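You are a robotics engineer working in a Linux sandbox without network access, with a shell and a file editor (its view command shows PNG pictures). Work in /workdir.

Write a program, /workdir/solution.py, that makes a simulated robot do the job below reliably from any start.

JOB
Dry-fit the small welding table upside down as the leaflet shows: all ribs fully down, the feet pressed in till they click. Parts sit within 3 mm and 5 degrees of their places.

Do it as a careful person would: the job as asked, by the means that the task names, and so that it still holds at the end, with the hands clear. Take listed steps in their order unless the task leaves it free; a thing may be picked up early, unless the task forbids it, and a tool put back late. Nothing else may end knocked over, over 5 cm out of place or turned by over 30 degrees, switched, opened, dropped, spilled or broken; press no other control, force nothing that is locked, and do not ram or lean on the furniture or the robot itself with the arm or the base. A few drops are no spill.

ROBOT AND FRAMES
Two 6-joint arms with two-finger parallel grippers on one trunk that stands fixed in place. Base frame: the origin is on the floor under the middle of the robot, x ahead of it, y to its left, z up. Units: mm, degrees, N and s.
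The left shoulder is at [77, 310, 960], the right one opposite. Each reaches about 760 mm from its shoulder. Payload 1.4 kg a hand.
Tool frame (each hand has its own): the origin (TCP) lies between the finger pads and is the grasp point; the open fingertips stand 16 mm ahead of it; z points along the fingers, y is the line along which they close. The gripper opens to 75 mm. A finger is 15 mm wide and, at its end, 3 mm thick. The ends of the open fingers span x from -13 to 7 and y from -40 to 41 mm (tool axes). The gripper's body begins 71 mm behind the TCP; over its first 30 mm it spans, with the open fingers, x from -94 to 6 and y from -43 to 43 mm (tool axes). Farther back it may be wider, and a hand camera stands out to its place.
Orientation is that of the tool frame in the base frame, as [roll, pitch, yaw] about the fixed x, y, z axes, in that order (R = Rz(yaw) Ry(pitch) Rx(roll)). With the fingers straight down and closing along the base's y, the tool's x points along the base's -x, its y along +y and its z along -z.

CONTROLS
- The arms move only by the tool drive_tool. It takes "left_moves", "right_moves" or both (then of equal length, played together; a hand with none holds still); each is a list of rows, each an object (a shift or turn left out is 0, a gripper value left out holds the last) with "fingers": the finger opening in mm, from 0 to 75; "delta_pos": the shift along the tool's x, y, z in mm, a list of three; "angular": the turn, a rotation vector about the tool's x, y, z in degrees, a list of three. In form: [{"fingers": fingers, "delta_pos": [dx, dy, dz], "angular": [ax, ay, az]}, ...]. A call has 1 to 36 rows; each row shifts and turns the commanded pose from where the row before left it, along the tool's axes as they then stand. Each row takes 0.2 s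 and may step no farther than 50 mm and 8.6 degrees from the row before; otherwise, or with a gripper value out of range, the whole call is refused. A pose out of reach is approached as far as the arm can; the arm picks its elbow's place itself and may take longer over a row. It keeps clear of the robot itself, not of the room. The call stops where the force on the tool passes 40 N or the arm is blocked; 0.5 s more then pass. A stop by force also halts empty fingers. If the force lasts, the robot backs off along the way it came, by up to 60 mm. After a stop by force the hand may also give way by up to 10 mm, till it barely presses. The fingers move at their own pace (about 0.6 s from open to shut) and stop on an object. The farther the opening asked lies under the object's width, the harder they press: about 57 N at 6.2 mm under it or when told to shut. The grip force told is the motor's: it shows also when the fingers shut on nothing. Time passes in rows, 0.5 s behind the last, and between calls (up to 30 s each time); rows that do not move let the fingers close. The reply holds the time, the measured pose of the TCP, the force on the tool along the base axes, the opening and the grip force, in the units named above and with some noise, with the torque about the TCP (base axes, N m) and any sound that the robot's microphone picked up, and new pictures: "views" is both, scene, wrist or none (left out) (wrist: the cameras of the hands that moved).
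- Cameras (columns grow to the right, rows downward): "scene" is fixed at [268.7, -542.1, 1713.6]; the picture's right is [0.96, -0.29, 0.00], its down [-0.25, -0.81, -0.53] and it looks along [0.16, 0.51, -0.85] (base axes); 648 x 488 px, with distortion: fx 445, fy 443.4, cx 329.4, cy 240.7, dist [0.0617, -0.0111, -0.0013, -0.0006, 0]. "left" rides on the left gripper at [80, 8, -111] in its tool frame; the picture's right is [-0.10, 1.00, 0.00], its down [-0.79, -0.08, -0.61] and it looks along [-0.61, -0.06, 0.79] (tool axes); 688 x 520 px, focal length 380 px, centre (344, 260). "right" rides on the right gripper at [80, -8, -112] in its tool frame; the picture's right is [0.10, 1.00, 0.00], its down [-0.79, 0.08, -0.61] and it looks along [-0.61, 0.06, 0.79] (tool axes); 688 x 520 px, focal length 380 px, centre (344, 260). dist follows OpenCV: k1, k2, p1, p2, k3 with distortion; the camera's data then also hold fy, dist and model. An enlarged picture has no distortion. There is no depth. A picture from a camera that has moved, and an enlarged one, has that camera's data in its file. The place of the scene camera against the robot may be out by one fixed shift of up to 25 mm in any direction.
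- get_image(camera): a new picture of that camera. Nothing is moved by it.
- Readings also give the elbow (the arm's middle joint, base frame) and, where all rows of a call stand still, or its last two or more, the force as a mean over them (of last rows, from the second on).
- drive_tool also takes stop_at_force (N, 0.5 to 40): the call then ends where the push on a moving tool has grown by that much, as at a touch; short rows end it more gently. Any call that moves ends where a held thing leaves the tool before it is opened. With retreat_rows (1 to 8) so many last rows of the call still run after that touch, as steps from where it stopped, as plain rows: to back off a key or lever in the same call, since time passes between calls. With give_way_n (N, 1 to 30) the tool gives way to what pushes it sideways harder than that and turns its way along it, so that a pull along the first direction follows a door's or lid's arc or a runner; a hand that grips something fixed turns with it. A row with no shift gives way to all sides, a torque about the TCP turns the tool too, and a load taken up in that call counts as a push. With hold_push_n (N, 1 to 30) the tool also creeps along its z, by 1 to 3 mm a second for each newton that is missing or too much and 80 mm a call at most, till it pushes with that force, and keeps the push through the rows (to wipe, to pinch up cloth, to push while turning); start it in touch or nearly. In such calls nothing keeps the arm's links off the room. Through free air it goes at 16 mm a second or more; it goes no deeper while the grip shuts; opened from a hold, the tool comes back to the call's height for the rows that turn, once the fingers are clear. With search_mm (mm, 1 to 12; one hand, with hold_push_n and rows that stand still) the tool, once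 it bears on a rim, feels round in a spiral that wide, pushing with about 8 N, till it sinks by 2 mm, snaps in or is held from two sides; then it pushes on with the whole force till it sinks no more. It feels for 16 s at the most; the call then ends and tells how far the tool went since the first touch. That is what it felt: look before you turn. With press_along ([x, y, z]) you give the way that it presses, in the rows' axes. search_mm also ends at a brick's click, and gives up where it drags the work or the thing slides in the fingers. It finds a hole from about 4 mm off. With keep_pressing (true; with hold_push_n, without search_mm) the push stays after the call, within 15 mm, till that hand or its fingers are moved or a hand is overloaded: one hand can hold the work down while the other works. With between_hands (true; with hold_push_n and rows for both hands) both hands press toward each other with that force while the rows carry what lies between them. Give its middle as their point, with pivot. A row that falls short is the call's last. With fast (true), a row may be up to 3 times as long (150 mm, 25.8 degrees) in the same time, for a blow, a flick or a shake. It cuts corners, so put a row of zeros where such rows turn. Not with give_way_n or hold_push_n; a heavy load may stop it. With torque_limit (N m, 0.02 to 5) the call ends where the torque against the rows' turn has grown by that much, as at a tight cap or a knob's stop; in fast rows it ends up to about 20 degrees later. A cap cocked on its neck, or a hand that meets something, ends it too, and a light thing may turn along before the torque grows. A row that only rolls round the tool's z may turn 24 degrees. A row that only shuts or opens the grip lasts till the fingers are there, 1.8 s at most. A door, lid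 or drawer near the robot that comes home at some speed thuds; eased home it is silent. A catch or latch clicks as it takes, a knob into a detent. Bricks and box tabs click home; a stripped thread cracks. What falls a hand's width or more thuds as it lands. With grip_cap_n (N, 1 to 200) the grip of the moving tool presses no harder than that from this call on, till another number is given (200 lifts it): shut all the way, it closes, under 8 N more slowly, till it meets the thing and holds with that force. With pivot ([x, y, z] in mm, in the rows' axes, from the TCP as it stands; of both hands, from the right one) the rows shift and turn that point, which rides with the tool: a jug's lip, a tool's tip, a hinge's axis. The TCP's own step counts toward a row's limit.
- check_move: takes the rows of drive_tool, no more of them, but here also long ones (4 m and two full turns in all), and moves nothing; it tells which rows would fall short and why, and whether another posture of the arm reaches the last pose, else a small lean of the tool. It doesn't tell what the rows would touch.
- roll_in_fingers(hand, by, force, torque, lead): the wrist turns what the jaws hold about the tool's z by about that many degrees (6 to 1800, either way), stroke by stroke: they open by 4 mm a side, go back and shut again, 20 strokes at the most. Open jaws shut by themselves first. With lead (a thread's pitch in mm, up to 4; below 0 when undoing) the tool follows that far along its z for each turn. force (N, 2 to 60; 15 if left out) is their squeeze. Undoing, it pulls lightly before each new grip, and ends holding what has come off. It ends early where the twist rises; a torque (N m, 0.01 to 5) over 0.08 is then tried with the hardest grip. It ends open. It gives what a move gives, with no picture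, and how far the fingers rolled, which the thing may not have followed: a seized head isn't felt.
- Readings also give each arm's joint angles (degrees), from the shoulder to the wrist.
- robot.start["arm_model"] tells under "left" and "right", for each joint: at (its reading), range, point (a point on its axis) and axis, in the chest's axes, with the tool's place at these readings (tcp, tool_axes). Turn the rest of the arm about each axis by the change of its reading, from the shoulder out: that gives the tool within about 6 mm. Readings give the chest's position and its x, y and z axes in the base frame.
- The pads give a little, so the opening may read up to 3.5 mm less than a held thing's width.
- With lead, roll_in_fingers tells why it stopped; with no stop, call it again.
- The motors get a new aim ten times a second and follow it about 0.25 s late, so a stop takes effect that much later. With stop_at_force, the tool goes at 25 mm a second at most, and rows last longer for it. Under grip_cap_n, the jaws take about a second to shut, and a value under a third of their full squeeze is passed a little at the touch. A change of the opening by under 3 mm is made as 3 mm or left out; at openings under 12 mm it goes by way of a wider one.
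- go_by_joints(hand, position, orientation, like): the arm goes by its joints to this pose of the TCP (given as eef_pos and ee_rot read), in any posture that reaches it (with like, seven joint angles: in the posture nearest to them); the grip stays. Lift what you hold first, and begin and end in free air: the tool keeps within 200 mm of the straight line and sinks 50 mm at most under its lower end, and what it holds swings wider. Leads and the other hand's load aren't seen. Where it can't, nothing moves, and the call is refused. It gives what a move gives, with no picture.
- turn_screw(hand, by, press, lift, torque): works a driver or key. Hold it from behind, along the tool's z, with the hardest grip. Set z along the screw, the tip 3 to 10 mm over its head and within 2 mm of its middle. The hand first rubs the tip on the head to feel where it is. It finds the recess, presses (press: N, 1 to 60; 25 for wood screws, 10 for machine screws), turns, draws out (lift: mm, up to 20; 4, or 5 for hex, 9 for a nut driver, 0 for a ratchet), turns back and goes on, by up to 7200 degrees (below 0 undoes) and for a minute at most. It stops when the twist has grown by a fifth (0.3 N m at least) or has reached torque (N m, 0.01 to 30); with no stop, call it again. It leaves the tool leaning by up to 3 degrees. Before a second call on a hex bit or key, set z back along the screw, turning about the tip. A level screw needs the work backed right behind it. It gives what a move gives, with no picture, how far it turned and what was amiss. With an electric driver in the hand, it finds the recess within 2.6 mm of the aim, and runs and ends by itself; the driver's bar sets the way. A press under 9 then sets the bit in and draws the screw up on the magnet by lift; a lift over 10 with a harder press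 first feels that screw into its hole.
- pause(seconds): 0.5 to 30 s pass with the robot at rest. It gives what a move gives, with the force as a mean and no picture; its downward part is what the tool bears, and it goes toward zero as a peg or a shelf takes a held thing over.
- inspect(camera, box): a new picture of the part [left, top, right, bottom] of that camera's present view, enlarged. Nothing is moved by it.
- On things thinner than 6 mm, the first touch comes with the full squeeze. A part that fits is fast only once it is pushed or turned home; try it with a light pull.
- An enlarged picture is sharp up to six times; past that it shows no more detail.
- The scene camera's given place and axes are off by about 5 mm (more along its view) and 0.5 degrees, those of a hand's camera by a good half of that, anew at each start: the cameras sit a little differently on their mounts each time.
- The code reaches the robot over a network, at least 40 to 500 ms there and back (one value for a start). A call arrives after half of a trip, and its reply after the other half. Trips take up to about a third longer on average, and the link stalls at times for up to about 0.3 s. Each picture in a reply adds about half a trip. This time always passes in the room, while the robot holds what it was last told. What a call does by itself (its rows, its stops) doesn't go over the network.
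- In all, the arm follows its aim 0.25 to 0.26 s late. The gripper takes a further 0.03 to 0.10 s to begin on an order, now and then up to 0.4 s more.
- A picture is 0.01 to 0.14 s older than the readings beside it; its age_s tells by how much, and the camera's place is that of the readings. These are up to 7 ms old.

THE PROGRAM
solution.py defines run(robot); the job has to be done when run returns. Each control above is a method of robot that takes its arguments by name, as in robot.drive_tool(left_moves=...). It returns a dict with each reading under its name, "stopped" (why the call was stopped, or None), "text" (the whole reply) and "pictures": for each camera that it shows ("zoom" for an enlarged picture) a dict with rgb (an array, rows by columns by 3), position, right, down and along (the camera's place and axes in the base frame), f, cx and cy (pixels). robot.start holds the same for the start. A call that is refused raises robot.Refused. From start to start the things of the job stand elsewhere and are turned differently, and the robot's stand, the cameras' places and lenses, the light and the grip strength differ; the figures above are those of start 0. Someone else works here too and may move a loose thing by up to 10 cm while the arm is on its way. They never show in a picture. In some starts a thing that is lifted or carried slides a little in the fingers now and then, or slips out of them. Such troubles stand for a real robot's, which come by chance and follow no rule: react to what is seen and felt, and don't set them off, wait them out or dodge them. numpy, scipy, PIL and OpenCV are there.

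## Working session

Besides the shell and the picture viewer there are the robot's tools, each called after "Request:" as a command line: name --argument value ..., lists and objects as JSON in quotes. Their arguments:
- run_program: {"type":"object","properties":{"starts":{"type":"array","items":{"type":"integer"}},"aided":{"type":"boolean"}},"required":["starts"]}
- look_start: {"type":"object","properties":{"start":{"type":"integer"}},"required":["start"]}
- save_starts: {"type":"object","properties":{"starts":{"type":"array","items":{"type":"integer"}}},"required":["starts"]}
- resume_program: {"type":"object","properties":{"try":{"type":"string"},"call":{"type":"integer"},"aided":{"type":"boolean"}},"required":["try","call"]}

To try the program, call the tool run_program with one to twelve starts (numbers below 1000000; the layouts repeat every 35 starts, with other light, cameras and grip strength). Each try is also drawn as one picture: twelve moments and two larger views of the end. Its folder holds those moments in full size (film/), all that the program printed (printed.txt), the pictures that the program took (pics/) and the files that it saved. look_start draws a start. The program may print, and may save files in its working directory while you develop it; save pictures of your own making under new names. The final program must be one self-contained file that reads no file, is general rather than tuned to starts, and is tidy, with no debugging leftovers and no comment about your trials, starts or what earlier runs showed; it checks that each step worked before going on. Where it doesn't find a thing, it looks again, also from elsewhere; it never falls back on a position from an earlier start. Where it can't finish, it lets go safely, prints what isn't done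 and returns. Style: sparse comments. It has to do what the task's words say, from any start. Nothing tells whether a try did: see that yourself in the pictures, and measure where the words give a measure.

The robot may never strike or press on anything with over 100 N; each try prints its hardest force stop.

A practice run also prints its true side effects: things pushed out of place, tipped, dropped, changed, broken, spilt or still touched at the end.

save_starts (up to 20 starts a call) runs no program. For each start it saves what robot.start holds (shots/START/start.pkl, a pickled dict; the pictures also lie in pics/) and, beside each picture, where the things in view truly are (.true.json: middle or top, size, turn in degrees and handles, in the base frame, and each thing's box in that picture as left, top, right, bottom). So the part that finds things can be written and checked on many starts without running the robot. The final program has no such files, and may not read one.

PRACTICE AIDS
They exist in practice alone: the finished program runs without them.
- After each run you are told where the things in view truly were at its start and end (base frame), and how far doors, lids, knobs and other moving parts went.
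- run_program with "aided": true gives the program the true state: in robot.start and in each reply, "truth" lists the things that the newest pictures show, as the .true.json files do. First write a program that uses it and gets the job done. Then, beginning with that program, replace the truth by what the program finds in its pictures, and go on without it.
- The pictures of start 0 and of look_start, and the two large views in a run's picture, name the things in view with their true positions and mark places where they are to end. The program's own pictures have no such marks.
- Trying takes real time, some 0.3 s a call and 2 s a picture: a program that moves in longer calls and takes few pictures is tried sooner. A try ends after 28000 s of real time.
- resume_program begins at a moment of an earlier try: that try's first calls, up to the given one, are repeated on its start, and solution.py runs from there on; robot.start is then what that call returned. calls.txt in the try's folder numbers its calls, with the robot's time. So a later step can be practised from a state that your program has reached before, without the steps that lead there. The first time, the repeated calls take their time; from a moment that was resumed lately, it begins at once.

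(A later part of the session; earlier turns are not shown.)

View /workdir/v/m.png

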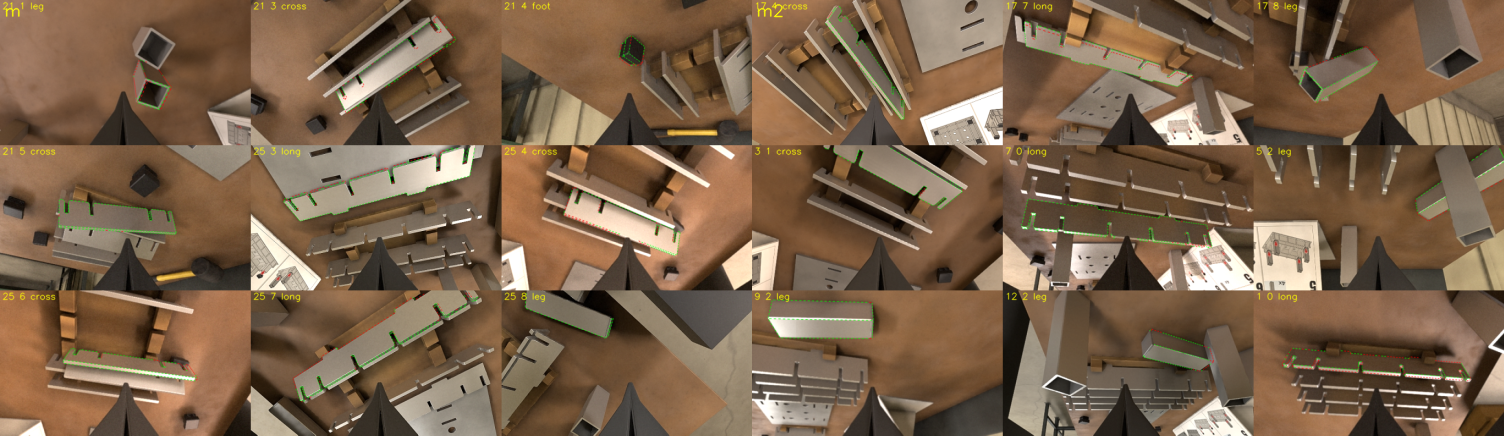

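```bash
cd /workdir && cat conf.json && wc -l src/*.py && cat build.sh
```

```text
{"exp": "/workdir/src/exp_drop.py"}
   257 src/arm.py
    34 src/exp.py
    34 src/exp_drop.py
   203 src/find.py
   256 src/fit.py
   473 src/job.py
   130 src/kin.py
    83 src/model.py
   210 src/plan.py
   166 src/scene.py
    83 src/shapes.py
   120 src/space.py
   112 src/tail.py
  2161 total
#!/bin/bash
# ./build.sh dev | final
cd /workdir/src; F="kin.py shapes.py fit.py model.py find.py space.py scene.py plan.py arm.py job.py"
if [ "$1" = final ]; then cat $F | grep -vE '^\s*(note|checkpoint)\(' > ../solution.py
else (echo "import os; os.environ['OPENBLAS_NUM_THREADS']='1'"; cat $F tail.py) > ../solution.py; fi
cd ..; python -m py_compile solution.py && wc -l solution.py
```

```bash
cd /workdir && cat src/job.py
```

```text
SURVEY = [(330, 130, -35, 12), (400, 200, -100, 10), (190, 60, -10, 0), (300, -20, 35, 12), (430, 250, 0, 28),
          (450, 480, -60, 15), (320, 330, 0, 15), (300, 300, 75, 5), (200, 520, -10, 10), (150, 330, 0, 0)]
BENCH_GRID = Grid((130, -700), (898, 700), 2.0)


def level(T):
    return frame(T[:3, 3], (0, 0, yaw_of(T)))


class Job:
    def __init__(self, robot):
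        self.robot, self.scene = robot, Scene()
        self.arms = [Arm(robot, hand) for hand in ('left', 'right')]
        self.busy, self.retried, self.placed_at, self.setbacks = None, None, np.eye(4), 0

    # Moving about

    def other(self, arm):
        return self.arms[arm is self.arms[0]]

    @staticmethod
    def parking(arm):
        return down((270, arm.side * 430, 1005), 0, 10)

    def reach(self, arm, T, fingers=None, settle=False):
        """Takes the tool to a pose if there is a free way."""
        held = arm.held and (arm.held.shape, arm.held.T)
        way = route(arm, Space(self.scene.parts(), self.other(arm).balls()), arm.joints_for(T), max(arm.gap, fingers or 0), held)
        note('go', arm.hand, way and len(way[0]), way and way[1].min())
        if way and not arm.travel(*way, fingers, settle):
            raise Trouble('the arm was stopped on its way')
        return bool(way)

    def park(self, arm):
        """The other arm may have to go first."""
        for each in (arm, self.other(arm), arm):
            if self.reach(each, self.parking(each), None if each.held else 0) and each is arm:
                return
        raise Trouble('no free way')

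    def go(self, arm, T, fingers=None, settle=False):
        if not self.reach(arm, T, fingers, settle):
            self.park(self.other(arm))
            if not self.reach(arm, T, fingers, settle):
                raise Trouble('no free way')

    def make_room(self, arm, poses):
        """Parks the other arm if it is at work, or near any of these tool poses."""
        other, poses = self.other(arm), np.array(poses)
        balls = arm_balls(arm, arm.aim(poses), poses, 50, arm.held and (arm.held.shape, arm.held.T))
        if other is self.busy or Space([], other.balls()).clearance(*balls, 0).min() < 25:
            self.park(other)
        self.busy = arm

    def watch(self, holder, pose):
        """Has the other arm look from the side at the place that a held part is going to."""
        arm = self.other(holder)
        centre, view = self.scene.plate.T[:3, 3], arm.sample
        poses = np.array([down(centre + rotm((0, 0, arm.side * bearing)) @ (away, 0, up), arm.side * bearing + 180 + aside, lean)
                          for bearing in range(70, 151, 16) for away in (260, 310) for up in (190, 240)
                          for aside in (-30, 0, 30) for lean in (0, 15, 30)])
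        poses = np.vstack([poses[arm.room(arm.aim(poses)) > 8], arm.tool.T[None]])
        free = np.ones(len(poses), bool)
        for T in (holder.tool.T, pose @ inv(holder.held.T)):
            space = Space(self.scene.parts(), arm_balls(holder, holder.aim(T), T, 50, (holder.held.shape, holder.held.T)))
            free &= space.around(arm, arm.aim(poses), poses, 0) > 30
        cameras = poses @ arm.mount
        points = [apply(pose, hull_balls(holder.held.shape)[::4, :3]) + z * UP for z in (0, 70)]
        points = np.vstack(points + [apply(self.scene.plate.T, SHAPES['plate'].pieces[::8, :3])])
        seen = view.shows(view.pixels(apply(np.linalg.inv(cameras), points)), 12).mean(1)
        ray = pose[:3, 3] - cameras[:, :3, 3]
        side_on = np.abs(ray @ pose[:3, 1]) / np.linalg.norm(ray, axis=1) * KINDS[holder.held.kind].rib
        score = np.where(free, 3 * seen + side_on - np.linalg.norm(ray, axis=1) / 600, -9)
        score[-1] += 0.25
        for i in np.argsort(-score)[:4]:
            note('watch', score[i], seen[i], side_on[i], poses[i, :3, 3])
            if i == len(poses) - 1 or free[i] and self.reach(arm, poses[i], 0, settle=True):
                break

    # Seeing

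    @staticmethod
    def outlook(arm, x, y, yaw, lean):
        """A tool pose high over the bench that has the camera as near above a place as the arm can bring it."""
        T = down((0, 0, 980), yaw, lean)
        T[:2, 3] = (x, y) - apply(T, arm.mount[:3, 3])[:2]
        while arm.room(arm.aim(T)) < 4:
            T[:2, 3] += 0.02 * (arm.base[:2] + (200, 0) - T[:2, 3])
        return T

    def tour(self, arm, shift=0):
        """Pictures of one arm's side of the bench, the first of them with open fingers."""
        arm.grip(75)
        shots = [(arm.picture(), arm.tool.reading, arm.gap)]
        for x, y, yaw, lean in SURVEY:
            arm.swing(self.outlook(arm, x + shift, arm.side * (y + shift), arm.side * (yaw - shift / 2), lean), 0)
            shots.append((arm.picture(), arm.tool.reading, arm.gap))
        arm.swing(self.parking(arm))
        return shots

    def circle(self, centre):
        """Pictures of one spot on the bench from several sides, taken by the nearer arm."""
        arm, views = self.arms[int(centre[1] < 0)], []
        poses = np.array([down((0, 0, 0), yaw, lean) for yaw in range(-150, 151, 15) for lean in (-10, 0, 10, 20, 30)])
        rays = (poses @ arm.mount)[:, :3, :3] @ (0, -0.28, 0.96)
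        poses = shifted(poses, (*centre[:2], BENCH + 20) - 290 * rays - (poses @ arm.mount)[:, :3, 3])
        self.park(self.other(arm))
        q = arm.aim(poses)
        apart = np.where((arm.room(q) > 5) & (Space(self.scene.parts()).around(arm, q, poses, 0) > 25), 2 - rays[:, 2], 0)
        chosen = []
        while len(chosen) < 6 and apart.max() > 0.08:
            chosen.append(apart.argmax())
            apart = np.minimum(apart, np.linalg.norm(rays - rays[chosen[-1]], axis=1))
        for i in sorted(chosen):
            if self.reach(arm, poses[i], 0, settle=True):
                views.append(arm.view((arm.picture(), arm.tool.reading, arm.gap)))
        self.busy = arm
        return views

    def survey(self, shift):
        views = []
        for arm in self.arms:
            arm.swing(self.parking(arm))
        for arm in self.arms:
            shots = self.tour(arm, shift)
            shut = {**shots[1][0], 'rgb': np.median([s[0]['rgb'] for s in shots[1:6]], 0).astype(np.uint8)}
            arm.mount = true_mount(arm.mount, [(shut, 0), (shots[0][0], 75)])
            views += [arm.view(shot) for shot in shots]
            arm.sample = views[-1]
        if not self.scene.calibrate(views):
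            raise Trouble('the plate was not found')
        self.scene.furnish(views)
        for kind, way in KINDS.items():
            self.scene.gather(views, kind, BENCH_GRID, way.rests[:1])
        self.scene.add_racks()
        for arm in self.arms:
            arm.expect(arm.tool, *arm.tool.reading)

    def look_again(self, shift):
        """Finds the plate anew and, with both hands free, the loose parts too."""
        scene, free = self.scene, [arm for arm in self.arms if not arm.held]
        for arm in self.arms:
            self.park(arm)
        views = [arm.view(shot) for arm in free for shot in self.tour(arm, shift)]
        if not scene.find_plate(views):
            raise Trouble('the plate was not found')
        for arm in free:
            scene.learn_from([v for v in views if v.arm is arm], scene.plate)
            arm.expect(arm.tool, *arm.tool.reading)
        if len(free) == 2:
            note('before', [(p.kind, p.T[:3, 3].round().tolist()) for p in scene.loose])
            scene.loose = []
            for kind, way in KINDS.items():
                scene.gather(views, kind, BENCH_GRID, way.rests)
            note('after', [(p.kind, p.T[:3, 3].round().tolist()) for p in scene.loose])
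            scene.add_racks()

    def spot(self, arm, part):
        """Finds a loose part anew from close by."""
        T = part.T
        for rest, _ in KINDS[part.kind].rests:
            if abs(rest[2, 3] - T[2, 3]) < 3.5 and rest[2, :3] @ T[2, :3] > 0.995:
                T = shifted(T, (rest[2, 3] - T[2, 3]) * UP)
        part.expect(T, KINDS[part.kind].doubt(T, 2))
        sets = fit([arm.view()], [part], [part], self.scene.parts())
        share, count = agreement(sets)
        note('spot', part.kind, share, count, agreement(sets, least=0.65)[0], twist(inv(T) @ part.T), sets)
        if share < 0.6 or count < 8 or agreement(sets, least=0.65)[0] < 0.2:
            part.T = T
            raise Trouble('a part is not where it was')

    def sight_plate(self, arm, view, doubt=0.5):
        """Fits the hand and the plate, with all that is on it, to each other."""
        scene, plate = self.scene, self.scene.plate
        before, reading = plate.T, arm.tool.reading
        for shift in (doubt, 4 * doubt + 2):
            plate.expect(before, spread(shift, shift, 0.01, 0.002, 0.002, shift / 3))
            arm.expect(arm.tool, *reading)
            sets = fit([view], [plate] + scene.fitted, [arm.tool, plate], self.screens())
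            share, count = agreement(sets)
            note('plate', share, count, surprise(arm.tool), twist(inv(arm.tool.T0) @ arm.tool.T), twist(inv(before) @ plate.T)[[0, 1, 5]], sets)
            if share > 0.62 and count > 20 and surprise(arm.tool) < 60:
                arm.learn(arm.tool)
                return True
        plate.T = before
        arm.expect(arm.tool, *reading)
        return False

    def screens(self):
        return self.scene.parts() + [a.held for a in self.arms if a.held]

    def sight_held(self, arm, views):
        """Finds how the held part lies in the fingers; it may have slid."""
        part = arm.held
        T, cov = part.T, part.post + spread(0.6, 0.2, 0.6, 0.3, 0.6, 0.2)
        tries = []
        for slid in (0, 1):
            part.expect(T, cov + slid * spread(6, 0.3, 6, 0.5, 7, 0.5))
            sets = fit(views, [part], [part], self.screens())
            share, count = agreement(sets)
            note('held', part.kind, share, count, twist(inv(T) @ part.T), np.sqrt(np.diag(part.post)), sets)
            tries.append((share * (count > 4) - 0.05 * slid, part.T, part.post))
            if share > 0.93 and count > 4:
                break
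        share, *found = max(tries, key=lambda t: t[0])
        part.expect(*(found if share > 0.6 else (T, cov)))
        return share > 0.6

    def sight(self, arm, pressed=False):
        """Finds the hand and what it holds against the plate, with the other hand's camera too."""
        scene, other = self.scene, self.other(arm)
        views = [arm.view(), other.view()]
        views[1].cover(*arm_balls(arm, arm.q, arm.tool.T, arm.gap))
        aside = self.sight_plate(other, views[1])
        if pressed:
            arm.tool.expect(arm.tool.T, arm.tool.cov + spread(2, 2, 2, 0.5, 0.5, 0.5))
            sets = fit(views[:1], [scene.plate] + scene.fitted, [arm.tool], self.screens())
            note('pressed', agreement(sets), twist(inv(arm.tool.T0) @ arm.tool.T), sets)
        elif not self.sight_plate(arm, views[0]) and not aside:
            return False
        return self.sight_held(arm, views[:1 + aside])

    # Sliding the plate

    def grip_plate(self, arm, grasp, gap):
        """Sets the fingertips into two holes and pinches the web between them."""
        plate, tips = self.scene.plate, (1, 0, 13)
        for _ in range(4):
            arm.hold_still(shifted(plate.T @ grasp, 9 * UP), tips)
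            self.sight_plate(arm, arm.view())
            T = plate.T @ grasp
            arm.hold_still(shifted(T, 7 * UP), tips, 0.6)
            arm.line(T, step=2, settle=True)
            note('in holes', twist(inv(plate.T) @ arm.tool.T @ inv(grasp)))
            if (apply(arm.tool.T, tips) - apply(T, tips))[2] > 1.3:
                arm.bear(np.array([T] * 17), tips, circling(17, 2) - 2 * UP, 0, 0.8)
                note('circled', twist(inv(plate.T) @ arm.tool.T @ inv(grasp)))
            arm.bear(np.array([T] * 3), tips, -2 * UP)
            arm.grip(20)
            note('web', arm.gap, twist(inv(plate.T) @ arm.tool.T @ inv(grasp)))
            if gap - 16 < arm.gap < gap - 2:
                return
            arm.grip(gap - 3)
            arm.line(shifted(T, 15 * UP), step=3)
            arm.grip(gap)
        arm.line(shifted(T, 40 * UP))
        raise Trouble('the fingers missed the holes')

    def slide(self, arm, grasp, gap, target):
        plate = self.scene.plate
        self.make_room(arm, [plate.T @ grasp, target @ grasp])
        self.go(arm, shifted(plate.T @ grasp, 40 * UP), gap, settle=True)
        if not self.sight_plate(arm, arm.view()):
            raise Trouble('the plate is not where it was')
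        self.grip_plate(arm, grasp, gap)
        force, torque, tips = np.array([0, 0, -2.0]), 0.0, (1, 0, 13)
        for _ in range(45):
            left = twist(inv(plate.T) @ target)
            size = max(np.linalg.norm(left[:2]), 3 * abs(left[5]))
            if size < 6:
                break
            poses = between(plate.T, target, np.linspace(0, min(12 / size, 1), 4)[1:]) @ grasp
            arm.bear(poses, tips, force, torque)
            now = level(arm.tool.T @ inv(grasp))
            plate.T = shifted(now, (plate.T[2, 3] - now[2, 3]) * UP)
            force[:2] += 0.12 * (apply(poses[-1], tips) - apply(arm.tool.T, tips))[:2]
            force[:2] *= min(1, 22 / np.linalg.norm(force[:2]))
            torque = np.clip(torque + 0.08 * yaw_of(poses[-1] @ inv(arm.tool.T)), -2, 2)
            note('drag', twist(inv(plate.T) @ target)[[0, 1, 5]], force, torque, twist(inv(plate.T) @ arm.tool.T @ inv(grasp))[2:5], arm.gap)
        arm.bear(np.array([plate.T @ grasp] * 4), tips, force * np.linspace(1, 0, 4)[:, None], 0, 1)
        arm.grip(gap)
        arm.line(shifted(plate.T @ grasp, 40 * UP), step=4, settle=True)
        if not self.sight_plate(arm, arm.view(), 3):
            raise Trouble('the plate is not where it was')

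    # Picking and placing

    def pick(self, hop):
        arm, part, way = hop.arm, hop.part, KINDS[hop.part.kind]
        part.T = hop.source
        back = frame((0, 0, -APPROACH))
        self.make_room(arm, [part.T @ hop.grasp] + [hop.target @ hop.grasp] * (not hop.final))
        self.go(arm, part.T @ hop.grasp @ back, way.opening, settle=True)
        self.spot(arm, part)
        if way.rib:
            part.T = level(part.T)
        T = part.T @ hop.grasp
        arm.hold_still(T @ back, within=2)
        arm.line(T, step=5, settle=True)
        note('at grasp', twist(inv(part.T) @ arm.tool.T @ inv(hop.grasp)))
        arm.grip(0)
        note('gripped', arm.gap, twist(inv(part.T) @ arm.tool.T @ inv(hop.grasp)))
        if not max(way.width - 5, 1) < arm.gap < way.width + 3:
            arm.grip(way.opening)
            arm.line(T @ back)
            raise Trouble('the grip missed')
        slip = twist(hop.grasp @ inv(arm.tool.T) @ part.T)
        self.scene.loose.remove(part)
        part.parent = arm.tool
        part.expect(inv(hop.grasp) @ frame(slip[:3] * (1, 0, 1), slip[3:] * (0, 1, 0)), spread(1.2, 0.6, 1.0, 0.7, 1.2, 0.6 if way.rib else 2))
        arm.held, arm.load = part, way.weight
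        arm.line(shifted(T, way.lift * UP), step=5)

    def release(self, arm, pose):
        part, way = arm.held, KINDS[arm.held.kind]
        T = pose @ inv(part.T)
        part.T, part.parent, arm.held, arm.load = pose, None, None, 0.0
        arm.line(T, settle=True)
        note('letting go', twist(inv(T) @ arm.tool.T))
        arm.grip(way.opening)
        arm.line(T @ frame((0, 0, -APPROACH)), step=6, settle=True)
        return part

    def set_down(self, arm, pose):
        seat = Seat(arm, Node(np.eye(4)), pose)
        self.go(arm, seat.tool(25), settle=True)
        self.sight_held(arm, [arm.view()])
        seat.land()
        self.scene.loose.append(self.release(arm, level(arm.held.world)))

    def insert(self, arm, place):
        part, plate, way = arm.held, self.scene.plate, KINDS[arm.held.kind]
        seat, arm.clicked = Seat(arm, plate, place), False
        self.make_room(arm, [seat.tool(0), seat.tool(way.hover + 20)])
        above = seat.tool(way.hover + 20)
        self.go(arm, above if arm.room(arm.joints_for(above)) > 6 else seat.tool(way.hover - 2), settle=True)
        self.watch(arm, seat.pose(0))
        if not self.sight(arm):
            raise Trouble('the part or the plate is out of sight')
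        for attempt in range(4):
            seat.poise(1.5)
            self.sight(arm)
            seat.poise(0.8)
            seat.enter()
            seat.lower(5 if part.kind == 'foot' else 2.5)
            self.sight(arm, pressed=True)
            note('seen', seat.offset())
            if seat.offset()[2] < (7 if part.kind == 'foot' else 2.6) and not seat.astray():
                break
            seat.back_out()
        else:
            raise Trouble('it does not go in')
        if part.kind == 'foot' and not seat.press():
            seat.back_out()
            raise Trouble('it does not click')
        self.release(arm, seat.pose(0))
        part.T, part.parent = place, plate
        self.scene.fitted.append(part)
        self.check(arm, part)

    def check(self, arm, newest):
        """Looks whether the parts on the plate sit in their places; one that does not counts as loose again."""
        scene, other = self.scene, self.other(arm)
        views = [arm.view(), other.view()]
        views[1].cover(*arm.balls())
        views = [view for view in views if self.sight_plate(view.arm, view)]
        if not views:
            raise Trouble('the plate is out of sight')
        sets = [Edges(view, scene.fitted, scene.parts()) for view in views]
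        for edges in sets:
            edges.search(6, 4)
        for part in [p for p in scene.fitted if p.kind == newest.kind != 'foot']:
            share, count = agreement(sets, [part])
            if part is newest or share < 0.65 and count > 15:
                self.check_seat(part, views)

    def check_seat(self, part, views):
        scene, place, shares = self.scene, part.T, []
        for rise, tilt, lean in ((0.3, 0.2, 0.5), (2, 0.6, 5)):
            part.expect(place, spread(0.4, 0.4, rise, tilt, tilt, 0.4) + leaning(lean) * (part.kind == 'long'))
            seen = fit(views, [part], [part], scene.parts())
            off, (share, count) = twist(inv(place) @ part.T), agreement(seen)
            note('check', part.kind, rise == 2, share, count, off, seen)
            shares.append(share)
        near = np.abs(off[:3]).max() < 2.4 and np.abs(off[3:]).max() < 3.5
        if count < 8 or max(shares) > 0.6 and (near or shares[0] > shares[1] - 0.08):
            part.T = place
            return
        scene.fitted.remove(part)
        part.T, part.parent = part.world, None
        scene.loose.append(part)
        if share <= 0.6:
            raise Trouble('a part has left its place')

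    # The job

    def open_places(self):
        """The places that are still empty, in the leaflet's order and within each step from far to near."""
        plate, fitted = self.scene.plate, self.scene.fitted
        return [(kind, place) for kind, slots in STEPS
                for place in sorted((KINDS[kind].places[i] for i in slots), key=lambda T: -(plate.T @ T)[0, 3] if plate else 0)
                if not any(np.allclose(p.T[:3, 3], place[:3, 3], atol=3) for p in fitted)]

    def bring_plate(self):
        """Slides the plate to where all its places are in reach, with any leg or foot in its way set aside first."""
        scene = self.scene
        plan = plan_slide(scene, self.arms)
        for part in in_the_way(scene, plan[-1]) if plan else ():
            swept = [Part('plate', T) for T in between(scene.plate.T, plan[-1], (0.5, 1))]
            scene.fixed += swept
            hop = hop_aside(scene, self.arms, part)
            del scene.fixed[-2:]
            if hop is None:
                raise Trouble('a part is in the way')
            note('ASIDE', part.kind, hop.source[:3, 3], hop.target[:3, 3])
            self.pick(hop)
            self.set_down(hop.arm, hop.target)
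        if plan:
            self.slide(*plan)
        self.placed_at = scene.plate.T

    def advance(self, kind, place):
        scene = self.scene
        checkpoint(self)
        for arm in self.arms:
            if arm.held:
                return self.finish_with(arm, kind, place)
        parts = [p for p in scene.loose if p.kind == kind]
        if not parts or not scene.fitted and len(scene.loose) < 18 and self.setbacks < 2:
            raise Trouble('a part was not found')
        if not scene.fitted and np.linalg.norm(scene.plate.T - self.placed_at) > 8:
            return self.bring_plate()
        parts = [p for p in parts if scene.on_plate(p)] or parts
        hop = next_hop(scene, self.arms, parts, scene.plate.T @ place)
        if hop is None:
            raise Trouble('a part or its place is out of reach')
        note('HOP', kind, hop.arm.hand, hop.final, hop.cost, hop.source[:3, 3], hop.target[:3, 3], twist(hop.grasp @ FLIP)[[0, 4]])
        turned = inv(scene.plate.T) @ hop.target
        self.pick(hop)
        if hop.final:
            self.insert(hop.arm, turned)
        else:
            self.set_down(hop.arm, hop.target)

    def finish_with(self, arm, kind, place):
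        """After a setback, the held part gets one more try at its place, or else is set down."""
        part, way, scene = arm.held, KINDS[arm.held.kind], self.scene
        cost, turn = usable([arm], way, (scene.plate.T @ place)[None], Space(scene.parts()), way.hover, inv(part.T)[None])
        if part.kind == kind and part is not self.retried and np.isfinite(cost).all():
            self.retried = part
            return self.insert(arm, place @ way.turns[turn.item()])
        station = station_for(scene, arm)
        if station is None:
            raise Trouble('there is no room to set a part down')
        self.set_down(arm, station)

    def assemble(self):
        doubtful = False
        while self.setbacks < 20:
            try:
                shift = (0, -25, 25)[self.setbacks % 3]
                if self.scene.plate is None:
                    self.survey(shift)
                elif doubtful:
                    self.look_again(shift)
                doubtful = False
                if not self.open_places():
                    break
                self.advance(*self.open_places()[0])
            except Trouble as trouble:
                note('TROUBLE', repr(trouble), traceback.format_exc().count('File'))
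                checkpoint(self)
                if isinstance(trouble, Lost): self.look_again(0); checkpoint(self)
                if isinstance(trouble, Lost) or self.setbacks > 3: raise
                self.setbacks, doubtful = self.setbacks + 1, True
        for arm in self.arms:
            self.park(arm)


def run(robot):
    Job(robot).assemble()
```

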